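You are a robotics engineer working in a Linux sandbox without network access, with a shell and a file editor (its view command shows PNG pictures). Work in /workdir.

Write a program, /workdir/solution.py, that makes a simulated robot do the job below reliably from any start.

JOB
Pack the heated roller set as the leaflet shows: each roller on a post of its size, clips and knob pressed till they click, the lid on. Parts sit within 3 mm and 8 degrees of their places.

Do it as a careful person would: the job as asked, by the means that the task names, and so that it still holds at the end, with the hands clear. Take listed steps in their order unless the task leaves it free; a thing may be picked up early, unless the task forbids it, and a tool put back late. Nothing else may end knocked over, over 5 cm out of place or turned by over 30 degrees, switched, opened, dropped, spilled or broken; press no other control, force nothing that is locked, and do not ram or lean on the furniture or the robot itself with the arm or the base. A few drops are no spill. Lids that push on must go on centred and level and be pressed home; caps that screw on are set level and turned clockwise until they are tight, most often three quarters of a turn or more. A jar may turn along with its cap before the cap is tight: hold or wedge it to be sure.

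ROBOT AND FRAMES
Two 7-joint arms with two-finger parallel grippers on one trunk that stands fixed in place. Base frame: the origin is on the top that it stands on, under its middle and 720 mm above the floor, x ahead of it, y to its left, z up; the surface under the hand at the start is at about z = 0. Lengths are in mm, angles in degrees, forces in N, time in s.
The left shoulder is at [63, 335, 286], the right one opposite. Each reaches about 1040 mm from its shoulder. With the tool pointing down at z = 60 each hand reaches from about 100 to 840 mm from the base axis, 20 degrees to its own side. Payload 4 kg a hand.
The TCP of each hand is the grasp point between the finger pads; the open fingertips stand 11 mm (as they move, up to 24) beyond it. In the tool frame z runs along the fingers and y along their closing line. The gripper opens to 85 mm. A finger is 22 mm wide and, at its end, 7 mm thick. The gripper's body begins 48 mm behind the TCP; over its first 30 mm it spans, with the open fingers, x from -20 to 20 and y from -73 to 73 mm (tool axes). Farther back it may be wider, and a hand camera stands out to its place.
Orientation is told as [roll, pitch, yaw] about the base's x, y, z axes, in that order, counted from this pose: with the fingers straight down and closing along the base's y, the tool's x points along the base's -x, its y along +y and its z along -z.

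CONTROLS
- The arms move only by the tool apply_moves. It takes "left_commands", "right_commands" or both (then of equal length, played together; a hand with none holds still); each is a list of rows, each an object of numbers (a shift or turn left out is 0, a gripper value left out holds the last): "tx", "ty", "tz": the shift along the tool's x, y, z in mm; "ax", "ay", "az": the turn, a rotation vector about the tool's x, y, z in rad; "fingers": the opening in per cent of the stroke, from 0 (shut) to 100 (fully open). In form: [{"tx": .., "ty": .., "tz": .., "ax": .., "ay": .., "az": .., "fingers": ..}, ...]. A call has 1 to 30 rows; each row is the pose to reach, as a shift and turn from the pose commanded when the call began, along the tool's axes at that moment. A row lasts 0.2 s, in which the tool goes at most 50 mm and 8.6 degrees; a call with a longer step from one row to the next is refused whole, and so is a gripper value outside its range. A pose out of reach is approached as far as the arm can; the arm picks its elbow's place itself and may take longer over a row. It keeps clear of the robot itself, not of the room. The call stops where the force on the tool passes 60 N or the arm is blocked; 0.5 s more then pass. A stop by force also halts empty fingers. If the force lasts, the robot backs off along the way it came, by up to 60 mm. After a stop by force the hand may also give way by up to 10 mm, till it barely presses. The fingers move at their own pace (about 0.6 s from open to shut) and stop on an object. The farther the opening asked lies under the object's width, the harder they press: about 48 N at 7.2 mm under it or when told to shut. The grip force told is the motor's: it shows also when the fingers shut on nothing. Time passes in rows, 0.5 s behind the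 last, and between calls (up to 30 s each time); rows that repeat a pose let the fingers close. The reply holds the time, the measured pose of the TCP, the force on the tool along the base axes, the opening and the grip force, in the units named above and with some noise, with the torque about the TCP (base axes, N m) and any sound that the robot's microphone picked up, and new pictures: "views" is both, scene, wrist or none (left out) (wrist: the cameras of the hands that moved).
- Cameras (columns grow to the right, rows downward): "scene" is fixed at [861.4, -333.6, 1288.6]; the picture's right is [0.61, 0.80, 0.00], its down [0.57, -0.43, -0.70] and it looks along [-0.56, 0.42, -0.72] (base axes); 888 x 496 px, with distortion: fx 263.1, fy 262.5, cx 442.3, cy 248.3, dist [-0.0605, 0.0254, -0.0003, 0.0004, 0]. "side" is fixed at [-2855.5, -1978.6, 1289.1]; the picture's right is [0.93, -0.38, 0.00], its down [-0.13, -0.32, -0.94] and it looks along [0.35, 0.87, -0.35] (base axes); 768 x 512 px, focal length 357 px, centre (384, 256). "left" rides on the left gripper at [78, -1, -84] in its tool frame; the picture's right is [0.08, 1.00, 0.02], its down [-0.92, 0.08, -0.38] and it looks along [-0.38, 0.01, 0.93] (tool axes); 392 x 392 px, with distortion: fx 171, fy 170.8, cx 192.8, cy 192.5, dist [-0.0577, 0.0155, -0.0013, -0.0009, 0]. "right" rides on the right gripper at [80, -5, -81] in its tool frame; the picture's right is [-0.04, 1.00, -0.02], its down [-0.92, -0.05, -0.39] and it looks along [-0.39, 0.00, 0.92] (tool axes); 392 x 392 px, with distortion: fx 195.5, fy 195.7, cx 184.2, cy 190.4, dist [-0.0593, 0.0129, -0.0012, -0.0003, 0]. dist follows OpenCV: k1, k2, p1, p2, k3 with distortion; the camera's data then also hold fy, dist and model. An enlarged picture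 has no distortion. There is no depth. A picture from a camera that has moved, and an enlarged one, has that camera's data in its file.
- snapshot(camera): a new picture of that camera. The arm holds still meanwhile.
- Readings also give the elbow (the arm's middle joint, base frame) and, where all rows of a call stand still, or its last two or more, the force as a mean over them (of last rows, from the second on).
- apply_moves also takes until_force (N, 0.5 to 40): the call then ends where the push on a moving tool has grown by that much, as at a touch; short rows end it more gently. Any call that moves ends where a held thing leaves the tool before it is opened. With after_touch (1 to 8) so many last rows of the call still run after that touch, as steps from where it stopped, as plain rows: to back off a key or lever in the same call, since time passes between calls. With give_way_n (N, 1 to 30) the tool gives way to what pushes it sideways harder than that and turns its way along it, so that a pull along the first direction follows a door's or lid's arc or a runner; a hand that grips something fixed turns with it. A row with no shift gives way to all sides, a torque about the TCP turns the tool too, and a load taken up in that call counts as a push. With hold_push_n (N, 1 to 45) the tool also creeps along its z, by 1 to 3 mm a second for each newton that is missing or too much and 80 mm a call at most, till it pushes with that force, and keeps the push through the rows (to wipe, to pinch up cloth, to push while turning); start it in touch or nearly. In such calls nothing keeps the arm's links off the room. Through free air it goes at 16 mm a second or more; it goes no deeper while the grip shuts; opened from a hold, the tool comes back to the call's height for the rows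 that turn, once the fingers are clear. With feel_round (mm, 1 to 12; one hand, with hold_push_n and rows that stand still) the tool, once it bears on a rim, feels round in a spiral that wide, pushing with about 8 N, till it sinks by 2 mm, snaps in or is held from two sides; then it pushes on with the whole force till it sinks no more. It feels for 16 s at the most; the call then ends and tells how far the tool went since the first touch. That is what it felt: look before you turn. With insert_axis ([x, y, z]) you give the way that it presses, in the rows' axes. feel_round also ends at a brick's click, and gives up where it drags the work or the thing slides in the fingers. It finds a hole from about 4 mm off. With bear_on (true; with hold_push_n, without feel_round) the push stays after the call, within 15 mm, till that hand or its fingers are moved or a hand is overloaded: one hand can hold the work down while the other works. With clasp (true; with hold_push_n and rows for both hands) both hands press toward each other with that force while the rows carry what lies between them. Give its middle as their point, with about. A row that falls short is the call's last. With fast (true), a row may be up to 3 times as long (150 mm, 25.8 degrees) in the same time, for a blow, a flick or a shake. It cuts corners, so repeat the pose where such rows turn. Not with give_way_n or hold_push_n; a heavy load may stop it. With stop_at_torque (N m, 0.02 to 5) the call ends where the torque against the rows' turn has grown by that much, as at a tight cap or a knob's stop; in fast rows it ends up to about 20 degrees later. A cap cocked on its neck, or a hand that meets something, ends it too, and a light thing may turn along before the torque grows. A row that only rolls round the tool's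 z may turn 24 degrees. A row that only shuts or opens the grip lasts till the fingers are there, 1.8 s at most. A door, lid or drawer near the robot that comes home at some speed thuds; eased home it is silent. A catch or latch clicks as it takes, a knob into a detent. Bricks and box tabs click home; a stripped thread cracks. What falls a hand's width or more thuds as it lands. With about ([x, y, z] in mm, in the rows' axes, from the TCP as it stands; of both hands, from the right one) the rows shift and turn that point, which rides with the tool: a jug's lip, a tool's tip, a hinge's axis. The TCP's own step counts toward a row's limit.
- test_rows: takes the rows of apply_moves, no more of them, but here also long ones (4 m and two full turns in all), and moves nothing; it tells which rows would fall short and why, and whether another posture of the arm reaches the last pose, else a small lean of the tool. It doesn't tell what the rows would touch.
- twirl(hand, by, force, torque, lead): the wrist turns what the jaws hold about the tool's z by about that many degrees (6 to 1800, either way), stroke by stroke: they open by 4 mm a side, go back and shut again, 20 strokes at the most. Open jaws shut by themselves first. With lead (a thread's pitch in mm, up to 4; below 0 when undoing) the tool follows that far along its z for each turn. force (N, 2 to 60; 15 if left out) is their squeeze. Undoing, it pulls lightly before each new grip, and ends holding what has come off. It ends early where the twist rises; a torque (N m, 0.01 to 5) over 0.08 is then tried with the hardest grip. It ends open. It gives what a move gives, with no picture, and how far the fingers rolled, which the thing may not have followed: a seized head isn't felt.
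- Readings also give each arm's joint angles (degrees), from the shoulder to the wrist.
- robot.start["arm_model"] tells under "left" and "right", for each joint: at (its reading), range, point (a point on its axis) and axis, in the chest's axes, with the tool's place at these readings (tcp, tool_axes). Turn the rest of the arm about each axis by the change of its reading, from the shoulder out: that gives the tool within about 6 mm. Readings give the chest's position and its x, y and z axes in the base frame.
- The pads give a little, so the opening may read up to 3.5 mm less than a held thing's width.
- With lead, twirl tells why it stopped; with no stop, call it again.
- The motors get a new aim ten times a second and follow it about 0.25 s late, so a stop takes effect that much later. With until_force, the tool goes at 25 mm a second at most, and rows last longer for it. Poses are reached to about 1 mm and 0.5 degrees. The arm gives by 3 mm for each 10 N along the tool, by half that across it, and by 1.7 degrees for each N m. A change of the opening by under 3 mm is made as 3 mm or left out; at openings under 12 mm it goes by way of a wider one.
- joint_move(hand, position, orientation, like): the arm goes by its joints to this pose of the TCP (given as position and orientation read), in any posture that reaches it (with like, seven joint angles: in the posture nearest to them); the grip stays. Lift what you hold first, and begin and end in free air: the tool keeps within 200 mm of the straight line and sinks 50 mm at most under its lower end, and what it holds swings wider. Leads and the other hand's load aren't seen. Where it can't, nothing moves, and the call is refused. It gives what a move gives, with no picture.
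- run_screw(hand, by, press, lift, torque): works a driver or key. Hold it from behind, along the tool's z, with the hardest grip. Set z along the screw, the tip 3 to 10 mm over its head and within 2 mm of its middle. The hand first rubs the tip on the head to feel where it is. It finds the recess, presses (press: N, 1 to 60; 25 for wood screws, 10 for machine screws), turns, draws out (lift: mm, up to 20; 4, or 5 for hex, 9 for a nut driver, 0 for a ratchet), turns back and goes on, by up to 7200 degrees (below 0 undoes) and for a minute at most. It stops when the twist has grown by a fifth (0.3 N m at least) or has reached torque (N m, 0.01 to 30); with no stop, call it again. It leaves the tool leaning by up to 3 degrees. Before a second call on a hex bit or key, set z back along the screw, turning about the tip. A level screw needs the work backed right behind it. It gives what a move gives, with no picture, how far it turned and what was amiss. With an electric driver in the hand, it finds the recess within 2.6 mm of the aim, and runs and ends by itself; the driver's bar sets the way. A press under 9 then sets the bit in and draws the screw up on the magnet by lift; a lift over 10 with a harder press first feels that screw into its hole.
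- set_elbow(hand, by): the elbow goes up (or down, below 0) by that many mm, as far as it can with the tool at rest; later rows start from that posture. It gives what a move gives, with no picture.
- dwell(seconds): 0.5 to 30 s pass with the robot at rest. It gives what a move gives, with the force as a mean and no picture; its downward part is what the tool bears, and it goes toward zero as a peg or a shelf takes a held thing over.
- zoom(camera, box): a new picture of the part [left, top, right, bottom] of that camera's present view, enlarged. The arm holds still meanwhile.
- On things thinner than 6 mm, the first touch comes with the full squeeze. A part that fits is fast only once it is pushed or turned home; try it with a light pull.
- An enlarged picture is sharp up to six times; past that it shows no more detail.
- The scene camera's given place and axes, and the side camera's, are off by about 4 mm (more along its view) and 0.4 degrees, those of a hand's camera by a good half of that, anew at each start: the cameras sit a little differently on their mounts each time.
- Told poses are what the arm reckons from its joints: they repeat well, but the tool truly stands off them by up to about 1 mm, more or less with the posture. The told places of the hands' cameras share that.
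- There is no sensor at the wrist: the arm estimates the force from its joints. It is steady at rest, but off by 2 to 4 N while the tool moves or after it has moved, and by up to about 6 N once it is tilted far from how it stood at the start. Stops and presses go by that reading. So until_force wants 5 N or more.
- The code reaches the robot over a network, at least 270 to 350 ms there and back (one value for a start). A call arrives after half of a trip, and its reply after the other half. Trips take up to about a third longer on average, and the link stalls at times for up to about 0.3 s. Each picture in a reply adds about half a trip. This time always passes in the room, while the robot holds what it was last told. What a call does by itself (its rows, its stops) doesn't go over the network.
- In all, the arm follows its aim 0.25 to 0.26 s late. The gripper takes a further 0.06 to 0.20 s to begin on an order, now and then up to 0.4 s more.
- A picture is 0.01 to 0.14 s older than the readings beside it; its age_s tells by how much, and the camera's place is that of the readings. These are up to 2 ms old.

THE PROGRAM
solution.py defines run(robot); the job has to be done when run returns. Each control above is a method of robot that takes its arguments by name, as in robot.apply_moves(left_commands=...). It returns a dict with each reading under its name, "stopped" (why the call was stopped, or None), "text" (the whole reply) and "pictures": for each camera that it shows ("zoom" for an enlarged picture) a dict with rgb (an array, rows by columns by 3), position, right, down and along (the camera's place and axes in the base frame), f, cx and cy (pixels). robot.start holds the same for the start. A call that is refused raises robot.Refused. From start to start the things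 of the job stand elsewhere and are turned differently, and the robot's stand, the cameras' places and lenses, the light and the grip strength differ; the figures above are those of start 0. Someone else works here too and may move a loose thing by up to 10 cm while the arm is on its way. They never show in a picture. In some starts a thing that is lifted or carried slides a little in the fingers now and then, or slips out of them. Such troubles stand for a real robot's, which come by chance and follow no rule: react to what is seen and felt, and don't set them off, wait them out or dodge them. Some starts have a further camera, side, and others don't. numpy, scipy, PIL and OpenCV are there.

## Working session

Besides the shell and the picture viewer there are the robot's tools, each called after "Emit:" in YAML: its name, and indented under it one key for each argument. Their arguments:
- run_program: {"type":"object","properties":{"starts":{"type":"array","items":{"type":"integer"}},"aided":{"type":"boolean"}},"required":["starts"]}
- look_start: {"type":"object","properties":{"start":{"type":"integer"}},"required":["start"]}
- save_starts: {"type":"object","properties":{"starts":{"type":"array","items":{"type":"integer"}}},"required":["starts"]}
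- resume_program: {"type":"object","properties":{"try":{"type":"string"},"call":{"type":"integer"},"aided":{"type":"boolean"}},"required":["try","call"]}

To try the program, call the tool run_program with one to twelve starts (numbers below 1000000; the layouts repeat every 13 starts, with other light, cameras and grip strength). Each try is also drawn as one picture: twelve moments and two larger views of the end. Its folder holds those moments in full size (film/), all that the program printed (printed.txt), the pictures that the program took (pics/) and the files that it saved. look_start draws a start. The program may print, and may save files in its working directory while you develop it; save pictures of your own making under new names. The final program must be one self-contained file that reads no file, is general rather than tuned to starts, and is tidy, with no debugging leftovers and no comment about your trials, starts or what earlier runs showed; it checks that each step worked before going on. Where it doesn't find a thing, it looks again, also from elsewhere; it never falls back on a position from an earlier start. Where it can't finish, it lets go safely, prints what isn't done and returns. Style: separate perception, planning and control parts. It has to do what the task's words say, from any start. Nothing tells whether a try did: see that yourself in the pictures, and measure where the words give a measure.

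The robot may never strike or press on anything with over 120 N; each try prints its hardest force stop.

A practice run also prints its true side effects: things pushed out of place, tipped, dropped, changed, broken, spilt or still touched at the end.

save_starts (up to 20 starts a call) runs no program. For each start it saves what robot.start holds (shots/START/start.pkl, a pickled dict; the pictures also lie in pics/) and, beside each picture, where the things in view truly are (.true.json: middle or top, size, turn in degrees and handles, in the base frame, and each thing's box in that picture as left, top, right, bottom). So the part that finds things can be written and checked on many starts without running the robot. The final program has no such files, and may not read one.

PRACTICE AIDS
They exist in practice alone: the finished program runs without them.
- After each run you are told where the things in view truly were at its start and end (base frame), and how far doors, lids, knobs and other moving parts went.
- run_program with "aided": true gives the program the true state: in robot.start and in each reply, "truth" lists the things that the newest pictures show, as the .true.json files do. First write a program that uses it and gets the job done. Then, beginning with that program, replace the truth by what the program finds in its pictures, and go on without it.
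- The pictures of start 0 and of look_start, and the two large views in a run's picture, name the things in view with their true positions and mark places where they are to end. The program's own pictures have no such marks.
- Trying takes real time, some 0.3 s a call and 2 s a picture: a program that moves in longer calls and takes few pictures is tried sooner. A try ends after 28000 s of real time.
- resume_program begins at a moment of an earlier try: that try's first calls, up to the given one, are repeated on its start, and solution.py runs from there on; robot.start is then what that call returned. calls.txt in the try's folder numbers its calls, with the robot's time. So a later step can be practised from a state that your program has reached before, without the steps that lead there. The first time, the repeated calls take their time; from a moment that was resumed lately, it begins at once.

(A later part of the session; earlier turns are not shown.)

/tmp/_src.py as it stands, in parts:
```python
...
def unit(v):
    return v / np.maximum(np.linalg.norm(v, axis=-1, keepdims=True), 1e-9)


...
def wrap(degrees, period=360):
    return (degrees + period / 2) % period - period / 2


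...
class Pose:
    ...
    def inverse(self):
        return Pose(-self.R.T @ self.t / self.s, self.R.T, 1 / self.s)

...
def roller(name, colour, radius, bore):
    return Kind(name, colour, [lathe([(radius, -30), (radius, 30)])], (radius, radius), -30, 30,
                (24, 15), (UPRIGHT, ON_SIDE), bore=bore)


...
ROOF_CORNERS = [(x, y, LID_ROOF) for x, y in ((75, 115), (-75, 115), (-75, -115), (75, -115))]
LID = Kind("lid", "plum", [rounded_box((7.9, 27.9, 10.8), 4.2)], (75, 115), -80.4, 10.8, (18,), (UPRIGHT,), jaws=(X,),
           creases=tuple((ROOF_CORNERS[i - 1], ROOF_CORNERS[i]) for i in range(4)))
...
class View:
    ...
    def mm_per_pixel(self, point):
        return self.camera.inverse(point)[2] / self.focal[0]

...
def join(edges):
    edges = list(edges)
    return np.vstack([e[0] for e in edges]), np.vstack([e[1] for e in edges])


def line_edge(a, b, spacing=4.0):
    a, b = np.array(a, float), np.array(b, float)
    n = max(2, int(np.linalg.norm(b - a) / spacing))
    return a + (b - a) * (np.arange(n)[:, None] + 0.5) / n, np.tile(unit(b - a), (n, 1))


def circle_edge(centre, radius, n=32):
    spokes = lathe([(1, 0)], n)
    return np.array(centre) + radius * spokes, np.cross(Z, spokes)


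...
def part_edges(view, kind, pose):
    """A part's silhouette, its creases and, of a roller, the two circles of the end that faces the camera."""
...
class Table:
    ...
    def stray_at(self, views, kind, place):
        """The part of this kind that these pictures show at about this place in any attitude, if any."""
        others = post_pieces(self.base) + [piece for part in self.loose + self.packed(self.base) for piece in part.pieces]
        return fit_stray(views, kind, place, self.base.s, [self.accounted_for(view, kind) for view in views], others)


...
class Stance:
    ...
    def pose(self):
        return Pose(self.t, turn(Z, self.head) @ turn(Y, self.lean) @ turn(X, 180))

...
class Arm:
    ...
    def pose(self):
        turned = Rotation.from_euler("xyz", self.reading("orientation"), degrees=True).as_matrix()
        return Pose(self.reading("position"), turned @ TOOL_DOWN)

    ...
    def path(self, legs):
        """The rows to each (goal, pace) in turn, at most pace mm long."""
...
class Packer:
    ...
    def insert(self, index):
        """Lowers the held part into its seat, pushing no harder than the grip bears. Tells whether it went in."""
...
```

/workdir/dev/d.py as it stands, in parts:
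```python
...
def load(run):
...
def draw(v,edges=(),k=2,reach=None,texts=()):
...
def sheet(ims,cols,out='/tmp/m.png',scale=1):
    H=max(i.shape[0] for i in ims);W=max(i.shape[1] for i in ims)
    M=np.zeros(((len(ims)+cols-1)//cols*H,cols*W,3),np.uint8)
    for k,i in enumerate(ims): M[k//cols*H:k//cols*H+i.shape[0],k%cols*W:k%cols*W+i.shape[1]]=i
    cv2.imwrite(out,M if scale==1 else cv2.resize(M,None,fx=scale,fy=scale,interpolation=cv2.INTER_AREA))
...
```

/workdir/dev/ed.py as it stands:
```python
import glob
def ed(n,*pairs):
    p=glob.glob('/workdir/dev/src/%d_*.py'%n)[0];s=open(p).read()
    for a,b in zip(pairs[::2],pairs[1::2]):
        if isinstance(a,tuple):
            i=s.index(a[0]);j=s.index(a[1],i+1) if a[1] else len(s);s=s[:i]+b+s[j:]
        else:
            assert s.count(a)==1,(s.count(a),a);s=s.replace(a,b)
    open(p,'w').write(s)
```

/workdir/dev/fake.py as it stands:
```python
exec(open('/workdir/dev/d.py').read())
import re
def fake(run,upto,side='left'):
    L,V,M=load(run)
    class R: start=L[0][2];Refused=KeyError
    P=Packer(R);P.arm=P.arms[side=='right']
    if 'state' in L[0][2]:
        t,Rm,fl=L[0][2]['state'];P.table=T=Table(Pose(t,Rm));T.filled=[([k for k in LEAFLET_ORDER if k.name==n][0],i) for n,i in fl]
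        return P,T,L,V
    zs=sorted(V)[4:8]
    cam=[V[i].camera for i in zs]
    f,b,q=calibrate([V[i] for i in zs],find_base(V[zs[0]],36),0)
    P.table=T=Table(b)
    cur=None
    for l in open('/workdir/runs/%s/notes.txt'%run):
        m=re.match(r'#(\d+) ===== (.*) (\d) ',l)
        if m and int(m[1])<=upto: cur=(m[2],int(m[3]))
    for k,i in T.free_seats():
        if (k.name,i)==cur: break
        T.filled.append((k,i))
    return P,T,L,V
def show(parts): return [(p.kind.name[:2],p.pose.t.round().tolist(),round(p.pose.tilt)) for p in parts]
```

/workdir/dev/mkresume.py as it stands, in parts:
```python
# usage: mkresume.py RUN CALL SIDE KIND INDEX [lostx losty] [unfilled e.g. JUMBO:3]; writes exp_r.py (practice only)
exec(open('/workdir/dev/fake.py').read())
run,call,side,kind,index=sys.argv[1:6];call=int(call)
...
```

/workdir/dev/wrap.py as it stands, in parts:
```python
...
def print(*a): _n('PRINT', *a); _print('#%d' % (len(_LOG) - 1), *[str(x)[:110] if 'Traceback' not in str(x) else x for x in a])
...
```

View /tmp/m.png

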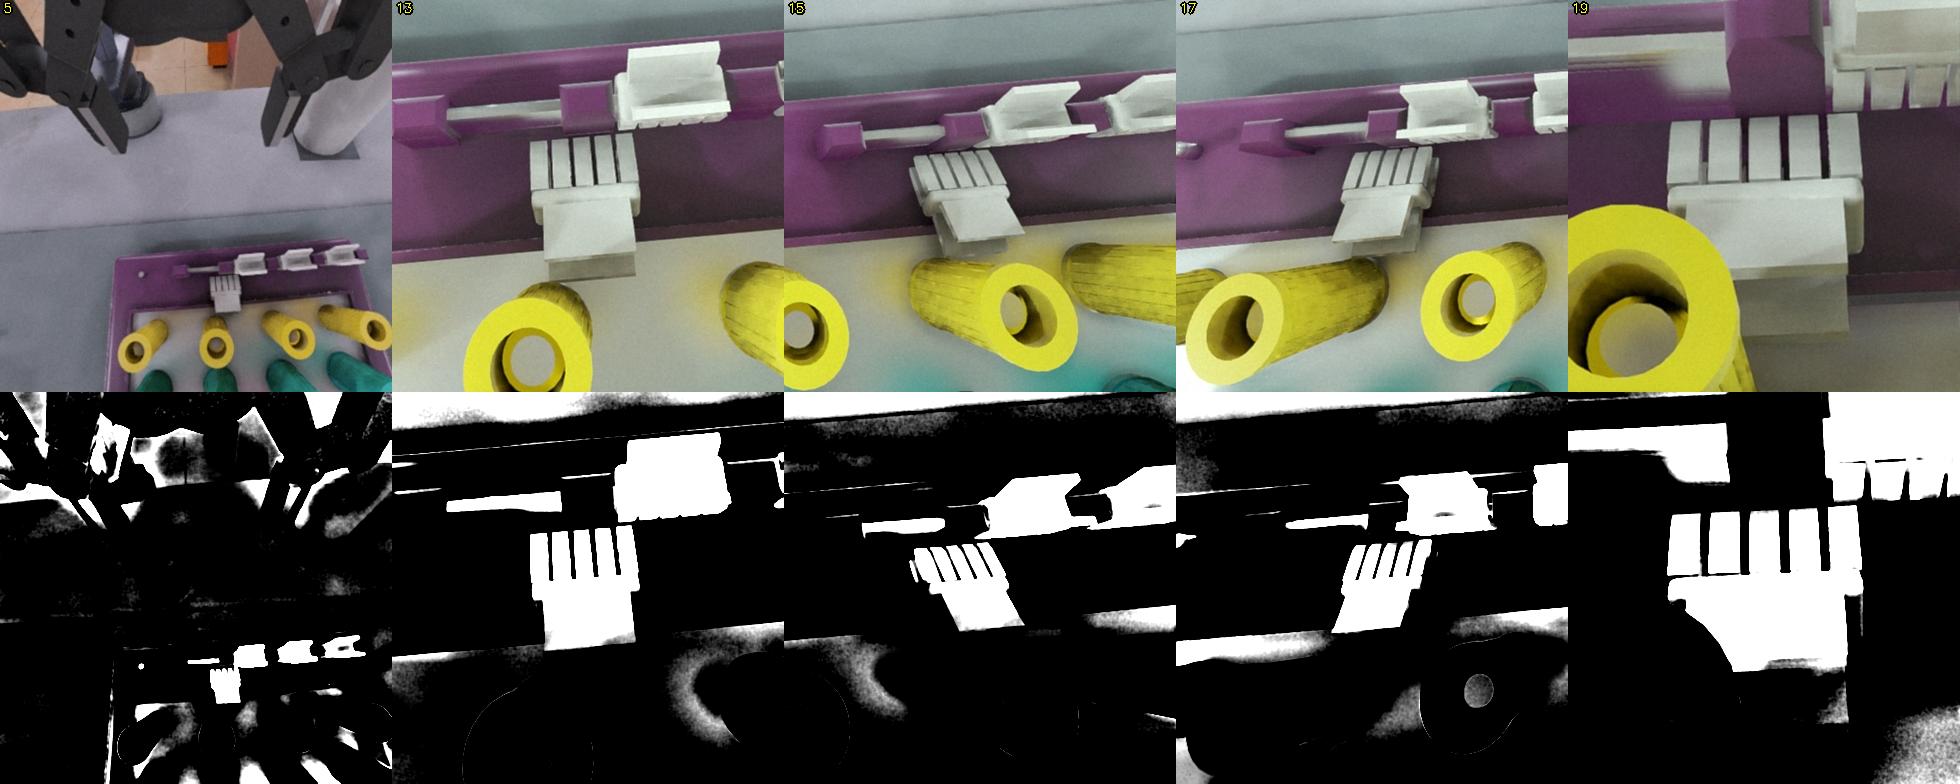

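```bash
cd /workdir/dev && cat held.py; python held.py 013 | tail -8; cat > /tmp/e.py <<'EOF'
import sys; sys.path.insert(0,'/workdir/dev')
from ed import ed
ed(1,'# further edges that show from above, each by its two ends','# further edges: each by its two ends and the side from which it shows',
'''JUMBO = roller(''','''def clip_creases():
    tops = [((x, -10, 16.4), (x, 10, 16.4), Z) for x in (-6.1, 6.1)]
    face = [((8.55, -10, 16.4), (8.55, 10, 16.4)), ((6.4, -13, -1.5), (6.4, 13, -1.5))]
    face += [((6, y, 3.5), (8.5, y, 16)) for y in (-11, 11)] + [((6.4, y, -2), (6.4, y, -12)) for y in (-14, 14)]
    return tuple(tops + [(*np.multiply(ends, (side, 1, 1)), side * X + 0.5 * Z) for ends in face for side in (1, -1)])


JUMBO = roller(''',
''',
            creases=tuple(((x, -10, 16.4), (x, 10, 16.4)) for x in (-8.55, -6.1, 6.1, 8.55)))''',', creases=clip_creases())',
'(ROOF_CORNERS[i - 1], ROOF_CORNERS[i])','(ROOF_CORNERS[i - 1], ROOF_CORNERS[i], Z)',
'[self.pose(ends) for ends in self.kind.creases]','[self.pose(crease[:2]) for crease in self.kind.creases]')
ed(2,('    height = pose.inverse(view.camera.t)[2]','def base_edges'),'''    eye, coarseness = pose.inverse(view.camera.t), view.mm_per_pixel(pose.t)
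    if kind.bore and abs(eye[2]) > kind.top + 15:
        for radius in (kind.bore, kind.half[0]):
            points, ways = circle_edge(np.sign(eye[2]) * kind.top * Z, radius, 40)
            edges.append((pose(points), ways @ pose.R.T))
    for a, b, side in kind.creases:
        length = np.linalg.norm(np.subtract(b, a))
        if unit(eye - a) @ side > 0.3 and length > 25 * coarseness:
            edges.append(line_edge(pose(a), pose(b), max(length / 15, 1.3)))
    return join(edges)


''')
EOF
python /tmp/e.py;  python held.py 013 | tail -8
cat > strays.py <<'EOF'
# offline check of stray fits: python strays.py KIND run...
exec(open('/workdir/dev/fake.py').read())
note=lambda *a,**k:None
kind=eval(sys.argv[1]);ims=[]
for run in sys.argv[2:]:
    seen=[];P=None
    for l in open('/workdir/runs/%s/notes.txt'%run):
        m=re.match(r'#(\d+) stray %s \[([^\]]*)\]'%kind.name,l)
        if not m: continue
        i=int(m[1]);p=np.array(m[2].split(),float)
        if P is None: L,V,M=load(run)
        tr=[t for t in L[i][2].get('truth',[]) if kind.name.split()[0] in t['name'] and np.linalg.norm(p-t['centre'])<20+40*(kind is LID)]
        if not tr or sum(np.linalg.norm(np.subtract(tr[0]['centre'],s))<1.8 for s in seen)>=2: continue
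        seen.append(tr[0]['centre']);P,T,L,V=fake(run,i,'right')
        vs=[V[j] for j in sorted(V) if j<=i][-3:]
        t=time.time();part=T.stray_at(vs,kind,p)
        print(run,i,tr[0]['tilt'],part and (part.pose.t-tr[0]['centre']-34.5*(kind is LID)*part.pose.R[:,2],round(part.pose.tilt),round(wrap(part.pose.yaw+90-tr[0]['yaw'],180))),getattr(fit_stray,'last',''),'%.1fs'%(time.time()-t))
        if part: ims+=[draw(v,[part_edges(v,kind,part.pose)],k=1,texts=[str(i)]) for v in vs]
if ims: sheet(ims[:18],6,scale=0.8)
EOF
python strays.py CLIP 015_start0 014_start2 014_start8
```

```text
import re,glob,sys,numpy as np
np.set_printoptions(precision=2,suppress=True)
S={}
for f in sorted(glob.glob('/workdir/runs/%s*/notes.txt'%sys.argv[1])):
    for l in open(f):
        if '=====' in l: k=l.split()[2]
        if ' take ' in l: k=l.split()[2]
        if re.match(r'#\d+ held',l):
            a=[np.array(x.split(),float) for x in re.findall(r'\[([^\]]*)\]',l)]
            S.setdefault(k,[]).append(np.r_[a[0],a[1]])
            if np.abs(a[0]).max()>1.6 or np.abs(a[1]).max()>2.5: print(f.split('/')[-2],k,l.strip()[:130])
for k,v in S.items(): v=np.array(v);print(k,len(v),np.median(v,0),1.48*np.median(abs(v-np.median(v,0)),0))
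013_start7 clip #252 held [-0.02 -0.11 -2.02] [ 0.1   0.17 -0.2 ] 0.968 | vs truth [ 0.32 -0.31  1.87] 94.0 0
013_start7 lid #389 held [ 0.15  0.06 -2.25] [ 0.1  -1.01  0.08] 0.827 | vs truth [-0.32 -0.51  0.61] 93.0 0
jumbo 32 [ 0.01 -0.15 -0.01 -0.1   0.01  0.  ] [0.1  0.38 0.3  0.13 0.15 0.01]
large 32 [-0.01 -0.27  0.04 -0.04 -0.01  0.  ] [0.07 0.24 0.18 0.09 0.15 0.01]
small 32 [ 0.01 -0.26  0.   -0.04 -0.01  0.  ] [0.07 0.34 0.19 0.13 0.29 0.01]
clip 32 [-0.03 -0.05 -0.08  0.01  0.03  0.02] [0.08 0.27 0.18 0.07 0.17 0.14]
lid 14 [-0.07 -0.13 -0.36  0.04 -0.24  0.06] [0.1  0.18 0.66 0.1  0.41 0.14]
knob 8 [-0.04  0.23 -0.08 -0.01  0.01  0.  ] [0.12 0.21 0.23 0.02 0.03 0.01]
013_start7 clip #252 held [-0.02 -0.11 -2.02] [ 0.1   0.17 -0.2 ] 0.968 | vs truth [ 0.32 -0.31  1.87] 94.0 0
013_start7 lid #389 held [ 0.15  0.06 -2.25] [ 0.1  -1.01  0.08] 0.827 | vs truth [-0.32 -0.51  0.61] 93.0 0
jumbo 32 [ 0.01 -0.15 -0.01 -0.1   0.01  0.  ] [0.1  0.38 0.3  0.13 0.15 0.01]
large 32 [-0.01 -0.27  0.04 -0.04 -0.01  0.  ] [0.07 0.24 0.18 0.09 0.15 0.01]
small 32 [ 0.01 -0.26  0.   -0.04 -0.01  0.  ] [0.07 0.34 0.19 0.13 0.29 0.01]
clip 32 [-0.03 -0.05 -0.08  0.01  0.03  0.02] [0.08 0.27 0.18 0.07 0.17 0.14]
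lid 14 [-0.07 -0.13 -0.36  0.04 -0.24  0.06] [0.1  0.18 0.66 0.1  0.41 0.14]
knob 8 [-0.04  0.23 -0.08 -0.01  0.01  0.  ] [0.12 0.21 0.23 0.02 0.03 0.01]
015_start0 11 69 (array([-4.62,  0.45,  4.66]), 36, 1)  1.8s
015_start0 17 69 (array([-5.17,  0.74,  5.29]), 35, 0)  1.8s
015_start0 68 70 (array([-5.29,  0.21,  4.64]), 36, 0)  1.9s
015_start0 74 70 (array([-4.97,  0.49,  4.46]), 37, 0)  1.9s
015_start0 93 69 (array([-4.76,  0.19,  4.57]), 36, 0)  1.8s
015_start0 99 69 (array([-4.67,  0.15,  5.13]), 36, 0)  1.8s
014_start2 908 85 (array([ 0.26, -0.71,  1.51]), 86, 0)  1.9s
014_start2 1021 85 (array([ 0.22, -0.94,  0.71]), 85, 0)  1.9s
014_start8 617 85 (array([-0.02, -0.81, -0.01]), 86, 0)  1.9s
014_start8 636 85 (array([-0.12, -0.1 ,  0.35]), 85, 0)  1.8s
014_start8 655 85 (array([-0.27, -0.44,  0.  ]), 86, 0)  1.7s
014_start8 675 85 (array([-0.22,  0.29, -0.35]), 86, 0)  1.7s
014_start8 752 85 (array([ 0.38, -0.03,  0.21]), 88, 0)  1.8s
```

```bash
cd /workdir/dev; ls; wc -l src/*; cat src/1_models.py src/2_see.py
```

```text
build.sh
calls.py
col.py
col2.py
d.py
ed.py
exp1.py
exp2.py
exp3.py
exp_r.py
fake.py
g.py
held.py
kin.py
lib0.py
mkresume.py
mont.py
n.sh
src
src_bak1
src_bak2
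strays.py
t1.py
t10.py
t11.py
t12.py
t13.py
t2.py
t3.py
t3m.py
t4.py
t5.py
t6.py
t7.py
t8.py
t9.py
wrap.py
x.pkl
x2.pkl
x3.pkl
  259 src/1_models.py
  368 src/2_see.py
  330 src/3_parts.py
  343 src/4_plan.py
  166 src/5_arm.py
  452 src/6_job.py
 1918 total
"""Packs the heated roller set: rollers by size, clips, knob, then the lid.

The file has four parts: models (the shapes of the kit and of the hand), perception (pictures to
poses), planning (grasps that are in reach and clear of the rest) and control (the moves, each one
checked). Lengths are in mm, angles in degrees and forces in N.
"""
from contextlib import suppress
from dataclasses import dataclass, field, replace
from functools import lru_cache
from itertools import islice, product

import cv2
import numpy as np
from scipy.ndimage import gaussian_filter1d, map_coordinates, median_filter
from scipy.optimize import minimize
from scipy.spatial.transform import Rotation

# ======================================================================================
# Models
# ======================================================================================

X, Y, Z = np.eye(3)


def turn(axis, degrees):
    return Rotation.from_rotvec(np.asarray(axis, float) * np.radians(degrees)).as_matrix()


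def unit(v):
    return v / np.maximum(np.linalg.norm(v, axis=-1, keepdims=True), 1e-9)


def angle_between(a, b):
    return np.degrees(np.arccos(np.clip(unit(a) @ unit(b), -1, 1)))


def swing(a, b):
    """The shortest turn that takes the direction a to b."""
    return turn(unit(np.cross(a, b) + 1e-6 * np.cross(a, Y)), angle_between(a, b))


def wrap(degrees, period=360):
    return (degrees + period / 2) % period - period / 2


def heading(v):
    return np.degrees(np.arctan2(v[1], v[0]))


def steps(reach, step):
    return np.arange(-int(reach / step), int(reach / step) + 1) * float(step)


def lattice(xs=(0,), ys=(0,), zs=(0,)):
    return np.stack(np.meshgrid(xs, ys, zs, indexing="ij"), -1).reshape(-1, 3).astype(float)


@dataclass(frozen=True, eq=False)
class Pose:
    """A place t, a rotation R and a scale s."""
    t: np.ndarray = field(default_factory=lambda: np.zeros(3))
    R: np.ndarray = field(default_factory=lambda: np.eye(3))
    s: float = 1.0

    def __call__(self, points):
        return self.s * np.asarray(points, float) @ self.R.T + self.t

    def __matmul__(self, other):
        return Pose(self(other.t), self.R @ other.R, self.s * other.s)

    @property
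    def inverse(self):
        return Pose(-self.R.T @ self.t / self.s, self.R.T, 1 / self.s)

    @property
    def yaw(self):
        return heading(self.R[:, 1]) - 90

    @property
    def tilt(self):
        return angle_between(self.R[:, 2], Z)

    @property
    def rotation(self):
        return Rotation.from_matrix(self.R).as_rotvec(degrees=True)

    def shifted(self, by):
        return Pose(self.t + by, self.R, self.s)

    def nudged(self, d, axes):
        """Changed by a shift d[:3] and a turn d[3:6] along the given axes, and by d[6] in scale."""
        return Pose(self.t + axes @ d[:3], turn(axes @ d[3:6], 1) @ self.R, self.s * (1 + sum(d[6:])))


def apart(a, b):
    """The level distance between two poses."""
    return np.hypot(*(a.t - b.t)[:2])


def lathe(profile, sides=48):
    """The corners of a round body with the given (radius, height) profile."""
    a = np.linspace(0, 2 * np.pi, sides, endpoint=False)
    return np.vstack([np.c_[r * np.cos(a), r * np.sin(a), np.full(sides, z)] for r, z in profile])


def extrusion(profile, half_length):
    """The corners of a prism along y with the given (x, z) profile."""
    return np.array([(x, y, z) for x, z in profile for y in (-half_length, half_length)], float)


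def rounded_box(half, radius):
    a = np.radians(np.arange(-90, 91, 22.5))
    ball = lathe(zip(radius * np.cos(a), radius * np.sin(a)), 16)
    return np.vstack([ball[(ball * s >= -1e-9).all(1)] + s * (np.array(half) - radius)
                      for s in lattice((-1, 1), (-1, 1), (-1, 1))])


UPRIGHT, ON_SIDE, ON_END, OVERTURNED = np.eye(3), turn(Y, 90), turn(X, 90), turn(Y, 180)


@dataclass(frozen=True, eq=False)
class Kind:
    """A kind of part. Its frame is at the middle of what is seen of it, z up, y along it."""
    name: str
    colour: str
    pieces: list            # convex bodies that make its outline in a picture
    half: tuple             # half its footprint as it stands
    foot: float             # heights of its ends
    top: float
    depths: tuple           # how far under its top the fingertips go, the best first
    rests: tuple            # the ways in which it can lie
    jaws: tuple = ()        # the axes along which the fingers may shut on it, the best first; none if round
    bore: float = 0.0
    snaps: bool = False     # has to be pressed till it clicks
    creases: tuple = ()     # further edges: each by its two ends and the side from which it shows

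    @property
    def radius(self):
        return np.linalg.norm(np.vstack(self.pieces), axis=1).max()

    def rest_height(self, R):
        return -self.foot if R[2, 2] > 0.9 else -(np.vstack(self.pieces) @ R[2]).min()


def roller(name, colour, radius, bore):
    return Kind(name, colour, [lathe([(radius, -30), (radius, 30)])], (radius, radius), -30, 30,
                (24, 15), (UPRIGHT, ON_SIDE), bore=bore)


def clip_pieces():
    wing = [(3.3, 2.5), (5.8, 2.5), (8.55, 16.4), (6.1, 16.4)]
    teeth = [(2.4, -1.5), (6.4, -1.5), (6.4, -12), (5.2, -16.5), (3.6, -16.5), (2.4, -13)]
    hinge = [(x, z) for x in (-6.2, 6.2) for z in (-1.5, 2.2)]
    halves = [extrusion(wing, 11), extrusion(teeth, 14)]
    return halves + [p * (-1, 1, 1) for p in halves] + [extrusion(hinge, 13.9)]


def clip_creases():
    tops = [((x, -10, 16.4), (x, 10, 16.4), Z) for x in (-6.1, 6.1)]
    face = [((8.55, -10, 16.4), (8.55, 10, 16.4)), ((6.4, -13, -1.5), (6.4, 13, -1.5))]
    face += [((6, y, 3.5), (8.5, y, 16)) for y in (-11, 11)] + [((6.4, y, -2), (6.4, y, -12)) for y in (-14, 14)]
    return tuple(tops + [(*np.multiply(ends, (side, 1, 1)), side * X + 0.5 * Z) for ends in face for side in (1, -1)])


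JUMBO = roller("jumbo roller", "pink", 19, 12.4)
LARGE = roller("large roller", "teal", 15, 9.4)
SMALL = roller("small roller", "yellow", 11.5, 6.6)
CLIP = Kind("clip", "white", clip_pieces(), (8.5, 14), -16.5, 16.5, (11, 8.5),
            (UPRIGHT, turn(Y, 86), ON_END, OVERTURNED), jaws=(Y, X), snaps=True, creases=clip_creases())
KNOB = Kind("knob", "yellow", [lathe([(14, -8.4), (14, 6.6), (13.5, 7.9), (12.2, 8.4)])], (14, 14), -8.4, 8.4,
            (12.5, 10), (UPRIGHT, ON_SIDE), snaps=True)
LID_ROOF = -10.8        # the clear cover's top, from the middle of the handle
ROOF_CORNERS = [(x, y, LID_ROOF) for x, y in ((75, 115), (-75, 115), (-75, -115), (75, -115))]
LID = Kind("lid", "plum", [rounded_box((7.9, 27.9, 10.8), 4.2)], (75, 115), -80.4, 10.8, (18,), (UPRIGHT,), jaws=(X,),
           creases=tuple((ROOF_CORNERS[i - 1], ROOF_CORNERS[i], Z) for i in range(4)))
LEAFLET_ORDER = (JUMBO, LARGE, SMALL, CLIP, KNOB, LID)

# The base. Its frame is at the middle of the hot plate, x away from the clip rail, z up.
PLATE_HALF = (68.0, 107.8)
RIM_HEIGHT, RIM_WIDTH = 4.6, 3.0
BODY_X, BODY_Y, BODY_HEIGHT = (-124, 84), (-133, 133), 35.6
POST_HEIGHT, POST_TAPER = 49.4, 2.3
RAIL_X, RAIL_Y, RAIL_HEIGHT, BLOCK_HEIGHT = -103.0, (-64, 126), 19.6, 23.6
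SLOTS_Y = (97, 53, 9, -35)
PIN, PIN_PROFILE = np.array([-103.0, -98.0, 0.0]), [(3, -0.4), (3, 9.4), (2.35, 10.4)]
POST_ROWS = {JUMBO: 45.0, LARGE: -5.0, SMALL: -49.0}
SEATS = {kind: [Pose(np.array([x, y, -kind.foot])) for y in (-84, -28, 28, 84)]
         for kind, x in POST_ROWS.items()}
SEATS[CLIP] = [Pose(np.array([RAIL_X, y, RAIL_HEIGHT + 3.0])) for y in SLOTS_Y]
SEATS[KNOB] = [Pose(PIN + (1.0 - KNOB.foot) * Z)]
SEATS[LID] = [Pose((-0.4 - LID.foot) * Z)]

# Room to leave: for the leaflet, which leans back behind the base, and for the robot's own stand.
LEAFLET_X, LEAFLET_Y, LEAFLET_HEIGHT, LEAFLET_SLOPE = 165, (-150, 330), 260, 0.5
STAND_REACH = 130
MAT_X, MAT_Y = (-80, 121), (-440, 281)      # the part of the mat on which things may be set aside
RIDGE_HEIGHT = 20.0


def table_level(base):
    return base.t[2] - base.s * BODY_HEIGHT


@dataclass(frozen=True, eq=False)
class Part:
    kind: Kind
    pose: Pose

    @property
    def pieces(self):
        return [self.pose(piece) for piece in self.kind.pieces]

    @property
    def corners(self):
        return np.vstack(self.pieces)

    @property
    def extent(self):
        """Points that span all that is seen of it."""
        return np.vstack([self.corners] + [self.pose(crease[:2]) for crease in self.kind.creases])

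    @property
    def footprint(self):
        (a, b), foot = self.kind.half, self.kind.foot
        return self.pose(lattice((-a, a), (-b, b), (foot,)))

    @property
    def top(self):
        return self.corners[:, 2].max()

    @property
    def upright(self):
        return self.pose.tilt < 20


# The hand, in the tool frame.
STROKE = 85.2
PAD_HALF_WIDTH, PAD_LENGTH = 11.0, 37.5
TOOL_DOWN = np.diag([-1.0, 1.0, -1.0])


def fingertip(gap):
    """How far beyond the TCP the fingertips stand at this opening."""
    return np.sqrt(57.5 ** 2 - (gap / 2 - 5.5) ** 2) - 33.0


def hand_boxes(gap):
    """The hand as boxes, each given by its x, y and z ranges; the pads come first."""
    y, tip, w = gap / 2, fingertip(gap), PAD_HALF_WIDTH
    finger = [((-w, w), (y, y + 7), (tip - 37, tip)),
              ((-8, 8), (y + 7, y + 13), (tip - 37, tip - 6)),
              ((-18, 18), (y - 1, y + 16), (tip - 60, tip - 37)),
              ((-14, 14), (y + 16, y + 34), (tip - 60, tip - 43)),
              ((-20, 20), (10, 48 + y * 0.6), (-95, tip - 60)),
              ((-20, 20), (40, 63 + y * 0.25), (-95, tip - 75))]
    boxes = [(bx, (side * by[0], side * by[1]), bz) for bx, by, bz in finger for side in (1, -1)]
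    return boxes + [((-20, 20), (-42, 42), (-95, -48)),        # palm
                    ((-56, 45), (-45, 45), (-160, -82)),       # body
                    ((62, 100), (-20, 20), (-115, -76))]       # camera


# ======================================================================================
# Perception
# ======================================================================================

def camera_pose(picture):
    u, _, vt = np.linalg.svd(np.c_[picture["right"], picture["down"], picture["along"]])
    return Pose(np.array(picture["position"], float), u @ vt)


@dataclass
class Mount:
    """A hand camera's place on the tool as told, and the correction that calibration finds."""
    told: Pose
    fix: Pose = field(default_factory=Pose)


def ramp(values, low, high):
    return np.clip((values - low) / (high - low), 0, 1)


def contrast(image, span):
    """By how much each pixel exceeds the median of the square of span pixels round it."""
    coarse = cv2.resize(image, None, fx=13 / span, fy=13 / span, interpolation=cv2.INTER_AREA)
    return image - cv2.resize(median_filter(coarse, 13), image.shape[::-1])


class View:
    """A picture of a hand camera with its geometry."""

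    def __init__(self, picture, mount, gap):
        self.rgb = np.asarray(picture["rgb"], np.float32)
        self.size = np.array(self.rgb.shape[1::-1])
        self.focal = np.array([picture["f"], picture.get("fy", picture["f"])], float)
        self.centre = np.array([picture["cx"], picture["cy"]]) - 0.5
        self.dist = np.array(picture.get("dist", np.zeros(5)), float)
        self.told, self.gap = camera_pose(picture), gap
        self.tool = self.told @ mount.told.inverse
        self.camera = self.told @ mount.fix
        self._tints = None

    def project(self, points):
        camera = self.camera
        q = (np.asarray(points, float) - camera.t) @ camera.R
        depth = np.maximum(q[..., 2], 1.0)
        x, y = q[..., 0] / depth, q[..., 1] / depth
        k1, k2, p1, p2, k3 = self.dist
        r = np.minimum(x * x + y * y, 4.0)
        g = 1 + r * (k1 + r * (k2 + r * k3))
        bent = [x * g + 2 * p1 * x * y + p2 * (r + 2 * x * x), y * g + p1 * (r + 2 * y * y) + 2 * p2 * x * y]
        return np.stack(bent, -1) * self.focal + self.centre

    def on_level(self, pixels, z):
        """Where the rays of these pixels meet the level z."""
        flat = ((np.asarray(pixels, float) - self.centre) / self.focal).reshape(-1, 1, 2)
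        flat = cv2.undistortPoints(flat, np.eye(3), self.dist).reshape(-1, 2)
        camera = self.camera
        rays = np.c_[flat, np.ones(len(flat))] @ camera.R.T
        return camera.t + rays * ((z - camera.t[2]) / np.minimum(rays[:, 2:], -0.05))

    def mm_per_pixel(self, point):
        return self.camera.inverse(point)[2] / self.focal[0]

    def shows(self, pixels, margin=0):
        return ((pixels >= margin) & (pixels <= self.size - 1 - margin)).all(-1)

    def lookup(self, image, points, outside=0.0):
        pixels = self.project(points)
        at = np.clip(np.rint(pixels), 0, self.size - 1).astype(int)
        return np.where(self.shows(pixels), image[at[..., 1], at[..., 0]], outside)

    def cover(self, pieces, grow=0):
        """The mask of the pixels that these convex bodies cover."""
        mask = np.zeros(self.rgb.shape[:2], np.uint8)
        for piece in pieces:
            corners = np.clip(self.project(piece), -4000, 4000)
            cv2.fillConvexPoly(mask, cv2.convexHull(np.rint(corners * 8).astype(np.int32)), 1, shift=3)
        return cv2.dilate(mask, np.ones((2 * grow + 1,) * 2, np.uint8)) > 0

    def hand_cover(self, grow=2):
        return self.cover([self.tool(lattice(*box)) for box in hand_boxes(self.gap)[:-2]], grow)

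    def tints(self):
        """Log brightness, magenta against green and red against blue, all relative to the greys."""
        if self._tints is None:
            r, g, b = np.moveaxis(np.log(cv2.GaussianBlur(self.rgb, (0, 0), 0.7) + 12), 2, 0)
            maps = [(r + g + b) / 3, (r + b) / 2 - g, r - b]
            grey = (maps[0] > 4.1) & (maps[0] < 5.5) & (abs(maps[1]) < 0.17) & (abs(maps[2]) < 0.25)
            grey &= ~self.hand_cover()
            if grey.mean() < 0.02:
                grey[:] = True
            self._tints = [m - np.median(m[grey]) for m in maps]
        return self._tints

    def likeness(self, colour, mm_per_pixel=2.0):
        """How much each pixel looks like that colour, from 0 to 1. Plum and white go by their surroundings."""
        light, magenta, warm = self.tints()
        if colour == "pink":
            return ramp(magenta, 0.06, 0.14) * ramp(light, -0.5, -0.25)
        if colour == "purple":
            return ramp(magenta, 0.08, 0.2) * ramp(light, 0.1, -0.2)
        if colour == "teal":
            return ramp(warm, -0.2, -0.45)
        if colour == "yellow":
            return ramp(warm, 0.15, 0.4) * ramp(magenta, -0.05, -0.14)
        if colour == "plum":
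            return ramp(contrast(magenta - 0.3 * light, 170 / mm_per_pixel), 0.05, 0.13) * ramp(magenta, 0.03, 0.09)
        return ramp(contrast(light + warm / 2, 65 / mm_per_pixel), 0.04, 0.16) * ramp(np.hypot(magenta, warm / 2), 0.22, 0.16)


# ---- model edges: each is a pair of arrays, points and the directions of the edge at them ----

def join(edges):
    edges = list(edges)
    return np.vstack([e[0] for e in edges]), np.vstack([e[1] for e in edges])


def line_edge(a, b, spacing=4.0):
    a, b = np.array(a, float), np.array(b, float)
    n = max(2, int(np.linalg.norm(b - a) / spacing))
    return a + (b - a) * (np.arange(n)[:, None] + 0.5) / n, np.tile(unit(b - a), (n, 1))


def circle_edge(centre, radius, n=32):
    spokes = lathe([(1, 0)], n)
    return np.array(centre) + radius * spokes, np.cross(Z, spokes)


def outline(view, pieces, n=120):
    """The silhouette of a union of convex bodies. It runs clockwise in the picture."""
    hulls = []
    for piece in pieces:
        pixels = view.project(piece).astype(np.float32)
        order = cv2.convexHull(pixels, returnPoints=False).ravel()
        hulls.append((piece[order], pixels[order]))
    spacing = max(cv2.arcLength(cv2.convexHull(np.vstack([h[1] for h in hulls])), True) / n, 1e-3)
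    edges = []
    for corners, pixels in hulls:
        run = np.r_[0, np.cumsum(np.linalg.norm(np.roll(pixels, -1, 0) - pixels, axis=1))]
        at = np.arange(spacing / 2, run[-1], spacing)
        i = np.searchsorted(run, at) - 1
        sides = (np.roll(corners, -1, 0) - corners)[i]
        points = corners[i] + sides * ((at - run[i]) / (run[i + 1] - run[i]))[:, None]
        free, seen = np.ones(len(points), bool), view.project(points)
        for _, other in hulls:
            if other is not pixels:
                along, off = unit(np.roll(other, -1, 0) - other), seen[:, None] - other
                free &= (along[:, 0] * off[..., 1] - along[:, 1] * off[..., 0] < -0.2).any(1)
        edges.append((points[free], unit(sides[free])))
    return join(edges)


def unhidden(view, edges, hidden):
    free = ~view.lookup(hidden, edges[0], True).astype(bool)
    return edges[0][free], edges[1][free]


def part_edges(view, kind, pose):
    """A part's silhouette, its creases and, of a roller, the two circles of the end that faces the camera."""
    edges = [outline(view, [pose(p) for p in kind.pieces])]
    eye, coarseness = pose.inverse(view.camera.t), view.mm_per_pixel(pose.t)
    if kind.bore and abs(eye[2]) > kind.top + 15:
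        for radius in (kind.bore, kind.half[0]):
            points, ways = circle_edge(np.sign(eye[2]) * kind.top * Z, radius, 40)
            edges.append((pose(points), ways @ pose.R.T))
    for a, b, side in kind.creases:
        length = np.linalg.norm(np.subtract(b, a))
        if unit(eye - a) @ side > 0.3 and length > 25 * coarseness:
            edges.append(line_edge(pose(a), pose(b), max(length / 15, 1.3)))
    return join(edges)


def base_edges(view, pose):
    """Where bare metal meets the purple body: round the plate, on the rail and on the pin."""
    eye, (a, b) = pose.inverse(view.camera.t), PLATE_HALF
    edges = []
    for side in (1, -1):
        z = RIM_HEIGHT * (side * eye[0] > a)
        edges.append(line_edge((side * a, 3 - b, z), (side * a, b - 3, z)))
        z = RIM_HEIGHT * (side * eye[1] > b)
        edges.append(line_edge((3 - a, side * b, z), (a - 3, side * b, z)))
    near = np.sign(eye[0] - RAIL_X)
    for y in SLOTS_Y:
        x = RAIL_X - near * 1.6
        edges.append(line_edge((x, y - 10, RAIL_HEIGHT), (x, y + 10, RAIL_HEIGHT), 2))
    points, ways = join(edges)
    return join([(pose(points), ways @ pose.R.T), outline(view, [pose(lathe(PIN_PROFILE, 24) + PIN)], 20)])


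def post_pieces(pose):
    return [pose(lathe([(kind.bore, 0), (kind.bore, POST_HEIGHT)], 12) + seat.t * (1, 1, 0))
            for kind in POST_ROWS for seat in SEATS[kind]]


def post_edges(pose):
    """The rims of the posts' tops."""
    return join(circle_edge(pose(seat.t * (1, 1, 0) + POST_HEIGHT * Z), pose.s * (kind.bore - POST_TAPER), 16)
                for kind in POST_ROWS for seat in SEATS[kind])


def roller_top_edges(pose, packed):
    """The inner and outer rims of the packed rollers, which are given in the base's frame."""
    return [circle_edge((pose @ part.pose)(part.kind.top * Z), pose.s * radius, 16)
            for part in packed if part.kind.bore for radius in (part.kind.bore, part.kind.half[0])]


def finger_edges(view):
    """The edges of the pads that the hand's own camera sees best."""
    y, tip, w = view.gap / 2, fingertip(view.gap), PAD_HALF_WIDTH
    points, ways = join(edge for side in (1, -1) for edge in (
        line_edge((w - 3, side * y, tip), (3 - w, side * y, tip), 1.5),
        line_edge((-w, side * y, tip - 3), (-w, side * y, tip - 24), 1.5),
        line_edge((w, side * (y + 2), tip - PAD_LENGTH), (w, side * (y + 6), tip - PAD_LENGTH), 0.7)))
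    return view.tool(points), ways @ view.tool.R.T


# ---- fitting models to pictures ----

def match_edges(view, edges, reach):
    """Looks for the picture's edge within reach (pixels) across each model edge.

    Gives the points that found one, how far off it is (pixels), and the gradient of that
    distance for a shift of the point.
    """
    points, ways = edges
    pixels = view.project(points)
    along = unit(view.project(points + 0.1 * ways) - pixels)
    across = along[:, ::-1] * (-1, 1)
    offsets = steps(reach + 2, 0.25)
    grid = (pixels[:, None, None] + offsets[:, None, None] * across[:, None, None]
            + np.array([-1.0, 0.0, 1.0])[:, None] * along[:, None, None])
    profile = np.stack([map_coordinates(view.rgb[..., c], [grid[..., 1], grid[..., 0]], order=1,
                                        mode="nearest").mean(2) for c in range(3)], -1)
    slope = 4 * np.linalg.norm(gaussian_filter1d(profile, 2.5, axis=1, order=1), axis=2)
    before, peak, after = slope[:, 7:-9], slope[:, 8:-8], slope[:, 9:-7]
    offsets = offsets[8:-8]
    merit = np.where((peak >= before) & (peak > after), peak, 0) * np.exp(-0.5 * (offsets / reach) ** 2)
    at = np.arange(len(points)), merit.argmax(1)
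    miss = offsets[at[1]] + 0.125 * (before[at] - after[at]) / (before[at] - 2 * peak[at] + after[at] - 1e-9)
    found = (merit[at] > 0) & (peak[at] > 4.5) & view.shows(pixels, 3)
    gradient = np.stack([((view.project(points + 0.01 * e) - pixels) * across).sum(1) * 100 for e in (X, Y, Z)], 1)
    return points[found], miss[found], gradient[found]


def motion_terms(points, gradient, origin, axes):
    """How the misses change with a shift along, and a turn about, the axes, and with the scale."""
    arms = points - origin
    return np.c_[gradient @ axes, np.radians(np.cross(arms, gradient) @ axes), (arms * gradient).sum(1)]


def solve_robustly(terms, miss, leeway, so_far, reach):
    """The step that best explains the misses, heedless of outliers; leeway is each unknown's prior spread."""
    stiffness = (0.6 / np.maximum(leeway, 1e-6)) ** 2
    step = np.zeros(len(stiffness))
    for spread in np.geomspace(reach / 1.5, max(0.45, reach / 6), 10):
        weight = 1 / (1 + ((miss - terms @ step) / spread) ** 2) ** 2
        step = np.linalg.solve(terms.T @ (terms * weight[:, None]) + np.diag(stiffness),
                               terms.T @ (weight * miss) - stiffness * so_far)
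    return step


def agreement(view, edges, tolerance=1.0):
    """The share of the model's edges that the picture bears out."""
    if len(edges[0]) < 12:
        return 0.0
    return float((abs(match_edges(view, edges, 1.5 + tolerance)[1]) < tolerance).sum() / len(edges[0]))


def fit_pose(views, edges_of, pose, leeway, reaches, tolerance, axes=np.eye(3)):
    """Draws a pose onto the edges in the views. Gives it with the share of edges that agree within the tolerance."""
    leeway, so_far = np.r_[leeway, 0.0], np.zeros(7)
    for reach in reaches:
        points, miss, gradient = map(np.concatenate, zip(*(match_edges(v, edges_of(v, pose), reach) for v in views)))
        step = solve_robustly(motion_terms(points, gradient, pose.t, axes), miss, leeway, so_far, reach)
        pose, so_far = pose.nudged(step, axes), so_far + step
    return pose, min(agreement(v, edges_of(v, pose), max(0.8, tolerance / v.mm_per_pixel(pose.t))) for v in views)


def best_match(view, image, probes_of, poses, shifts):
    """Of all these poses under all these shifts, the one whose weighted probes score highest."""
    best = (-np.inf, None)
    for pose in poses:
        points, weights = probes_of(pose)
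        scores = view.lookup(image, points + shifts[:, None]) @ weights
        if scores.max() > best[0]:
            best = (scores.max(), pose.shifted(shifts[scores.argmax()]))
    return best[1], best[0]


def blobs(mask, least):
    """The pixels of each patch of the mask with at least so many, the largest first."""
    count, labels, stats, _ = cv2.connectedComponentsWithStats(mask.astype(np.uint8))
    order = sorted(range(1, count), key=lambda i: -stats[i, cv2.CC_STAT_AREA])
    return [np.argwhere(labels == i)[:, ::-1] for i in order if stats[i, cv2.CC_STAT_AREA] >= least]


# ---- the base and the cameras' calibration ----

def visible_base_edges(pose, packed=(), in_front=()):
    """A function that gives the edges of the base and its packed rollers, less what is hidden."""
    masks = {}

    def edges_of(view, at):
        if view not in masks:
            above = view.cover(in_front, 2) | view.hand_cover()
            parts = above | view.cover([pose(piece) for part in packed for piece in part.pieces], 2)
            masks[view] = above, parts, parts | view.cover(post_pieces(pose), 2)
        above, parts, posts = masks[view]
        return join([unhidden(view, edges, above) for edges in roller_top_edges(at, packed)]
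                    + [unhidden(view, post_edges(at), parts), unhidden(view, base_edges(view, at), posts)])
    return edges_of


def fit_base(view, guess, slack, packed=(), in_front=()):
    """The base near where it is thought to be (within slack), and how well it fits."""
    widest = max(2.0, 1.5 * slack / view.mm_per_pixel(guess.t))
    return fit_pose([view], visible_base_edges(guess, packed, in_front), guess,
                    slack * np.array([1, 1, 0.5, 0, 0, 0.2]), np.geomspace(widest, 1.5, 4), 0.7)


def find_base(view, level, scale=1.0, packed=()):
    """Searches the picture for the base, with its plate at about that level and these parts packed on it."""
    grid = lattice(np.arange(-142, 100, 7), steps(143, 11))
    x, y = grid[:, 0], abs(grid[:, 1])
    frame = (x > BODY_X[0]) & (x < BODY_X[1]) & (y < BODY_Y[1]) & ((abs(x) > PLATE_HALF[0]) | (y > PLATE_HALF[1]))
    weights = np.where(frame, 1 / frame.sum(), -1 / (~frame).sum())
    purple = view.likeness("purple")

    def probes_of(pose):
        return pose(grid), weights

    for pixels in blobs(purple > 0.5, 400)[:2]:
        middle = view.on_level(pixels, level).mean(0)
        poses = [Pose(middle, turn(Z, a), scale) for a in range(0, 360, 8)]
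        pose, _ = best_match(view, purple, probes_of, poses, lattice(steps(96, 8), steps(64, 8)))
        for reach in (8, 2):
            poses = [Pose(view.on_level(view.project(pose.t), pose.t[2] + dz)[0], turn(Z, a) @ pose.R, scale)
                     for a in steps(0.75 * reach, reach / 4) for dz in steps(3 * reach, reach)]
            pose, score = best_match(view, purple, probes_of, poses, lattice(*[steps(reach, reach / 4)] * 2))
        for slack in (5.0, 3.0):
            pose, quality = fit_base(view, pose, slack, packed)
        if score > 0.4 and quality > 0.5:
            return pose
    return None


def calibrate(views, base, scale_leeway):
    """Finds how a camera sits on its mount, from views of its own fingers and of the base from several sides.

    Gives the camera's correction, the base's pose and scale, and the share of edges that agree.
    """
    fix = Pose()
    leeway = np.array([10, 10, 10, 0, 0, 3, scale_leeway, 3, 3, 5, 0.4, 0.4, 0.4])
    so_far = np.zeros(len(leeway))
    for reach in (12, 9, 6, 4, 3, 2, 1.5):
        edges_of, terms, misses = visible_base_edges(base), [], []
        for view in views:
            view.camera = view.told @ fix
            for edges, on_base in ((edges_of(view, base), 1), (finger_edges(view), 0)):
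                points, miss, gradient = match_edges(view, edges, reach)
                terms.append(np.c_[on_base * motion_terms(points, gradient, base.t, np.eye(3)),
                                   -motion_terms(points, gradient, view.camera.t, view.camera.R)[:, :6]])
                misses.append(miss)
        step = solve_robustly(np.vstack(terms), np.concatenate(misses), leeway, so_far, reach)
        base, so_far = base.nudged(step[:7], np.eye(3)), so_far + step
        fix = fix.nudged(step[7:], fix.R)
    return fix, base, min(agreement(view, edges_of(view, base)) for view in views)
```

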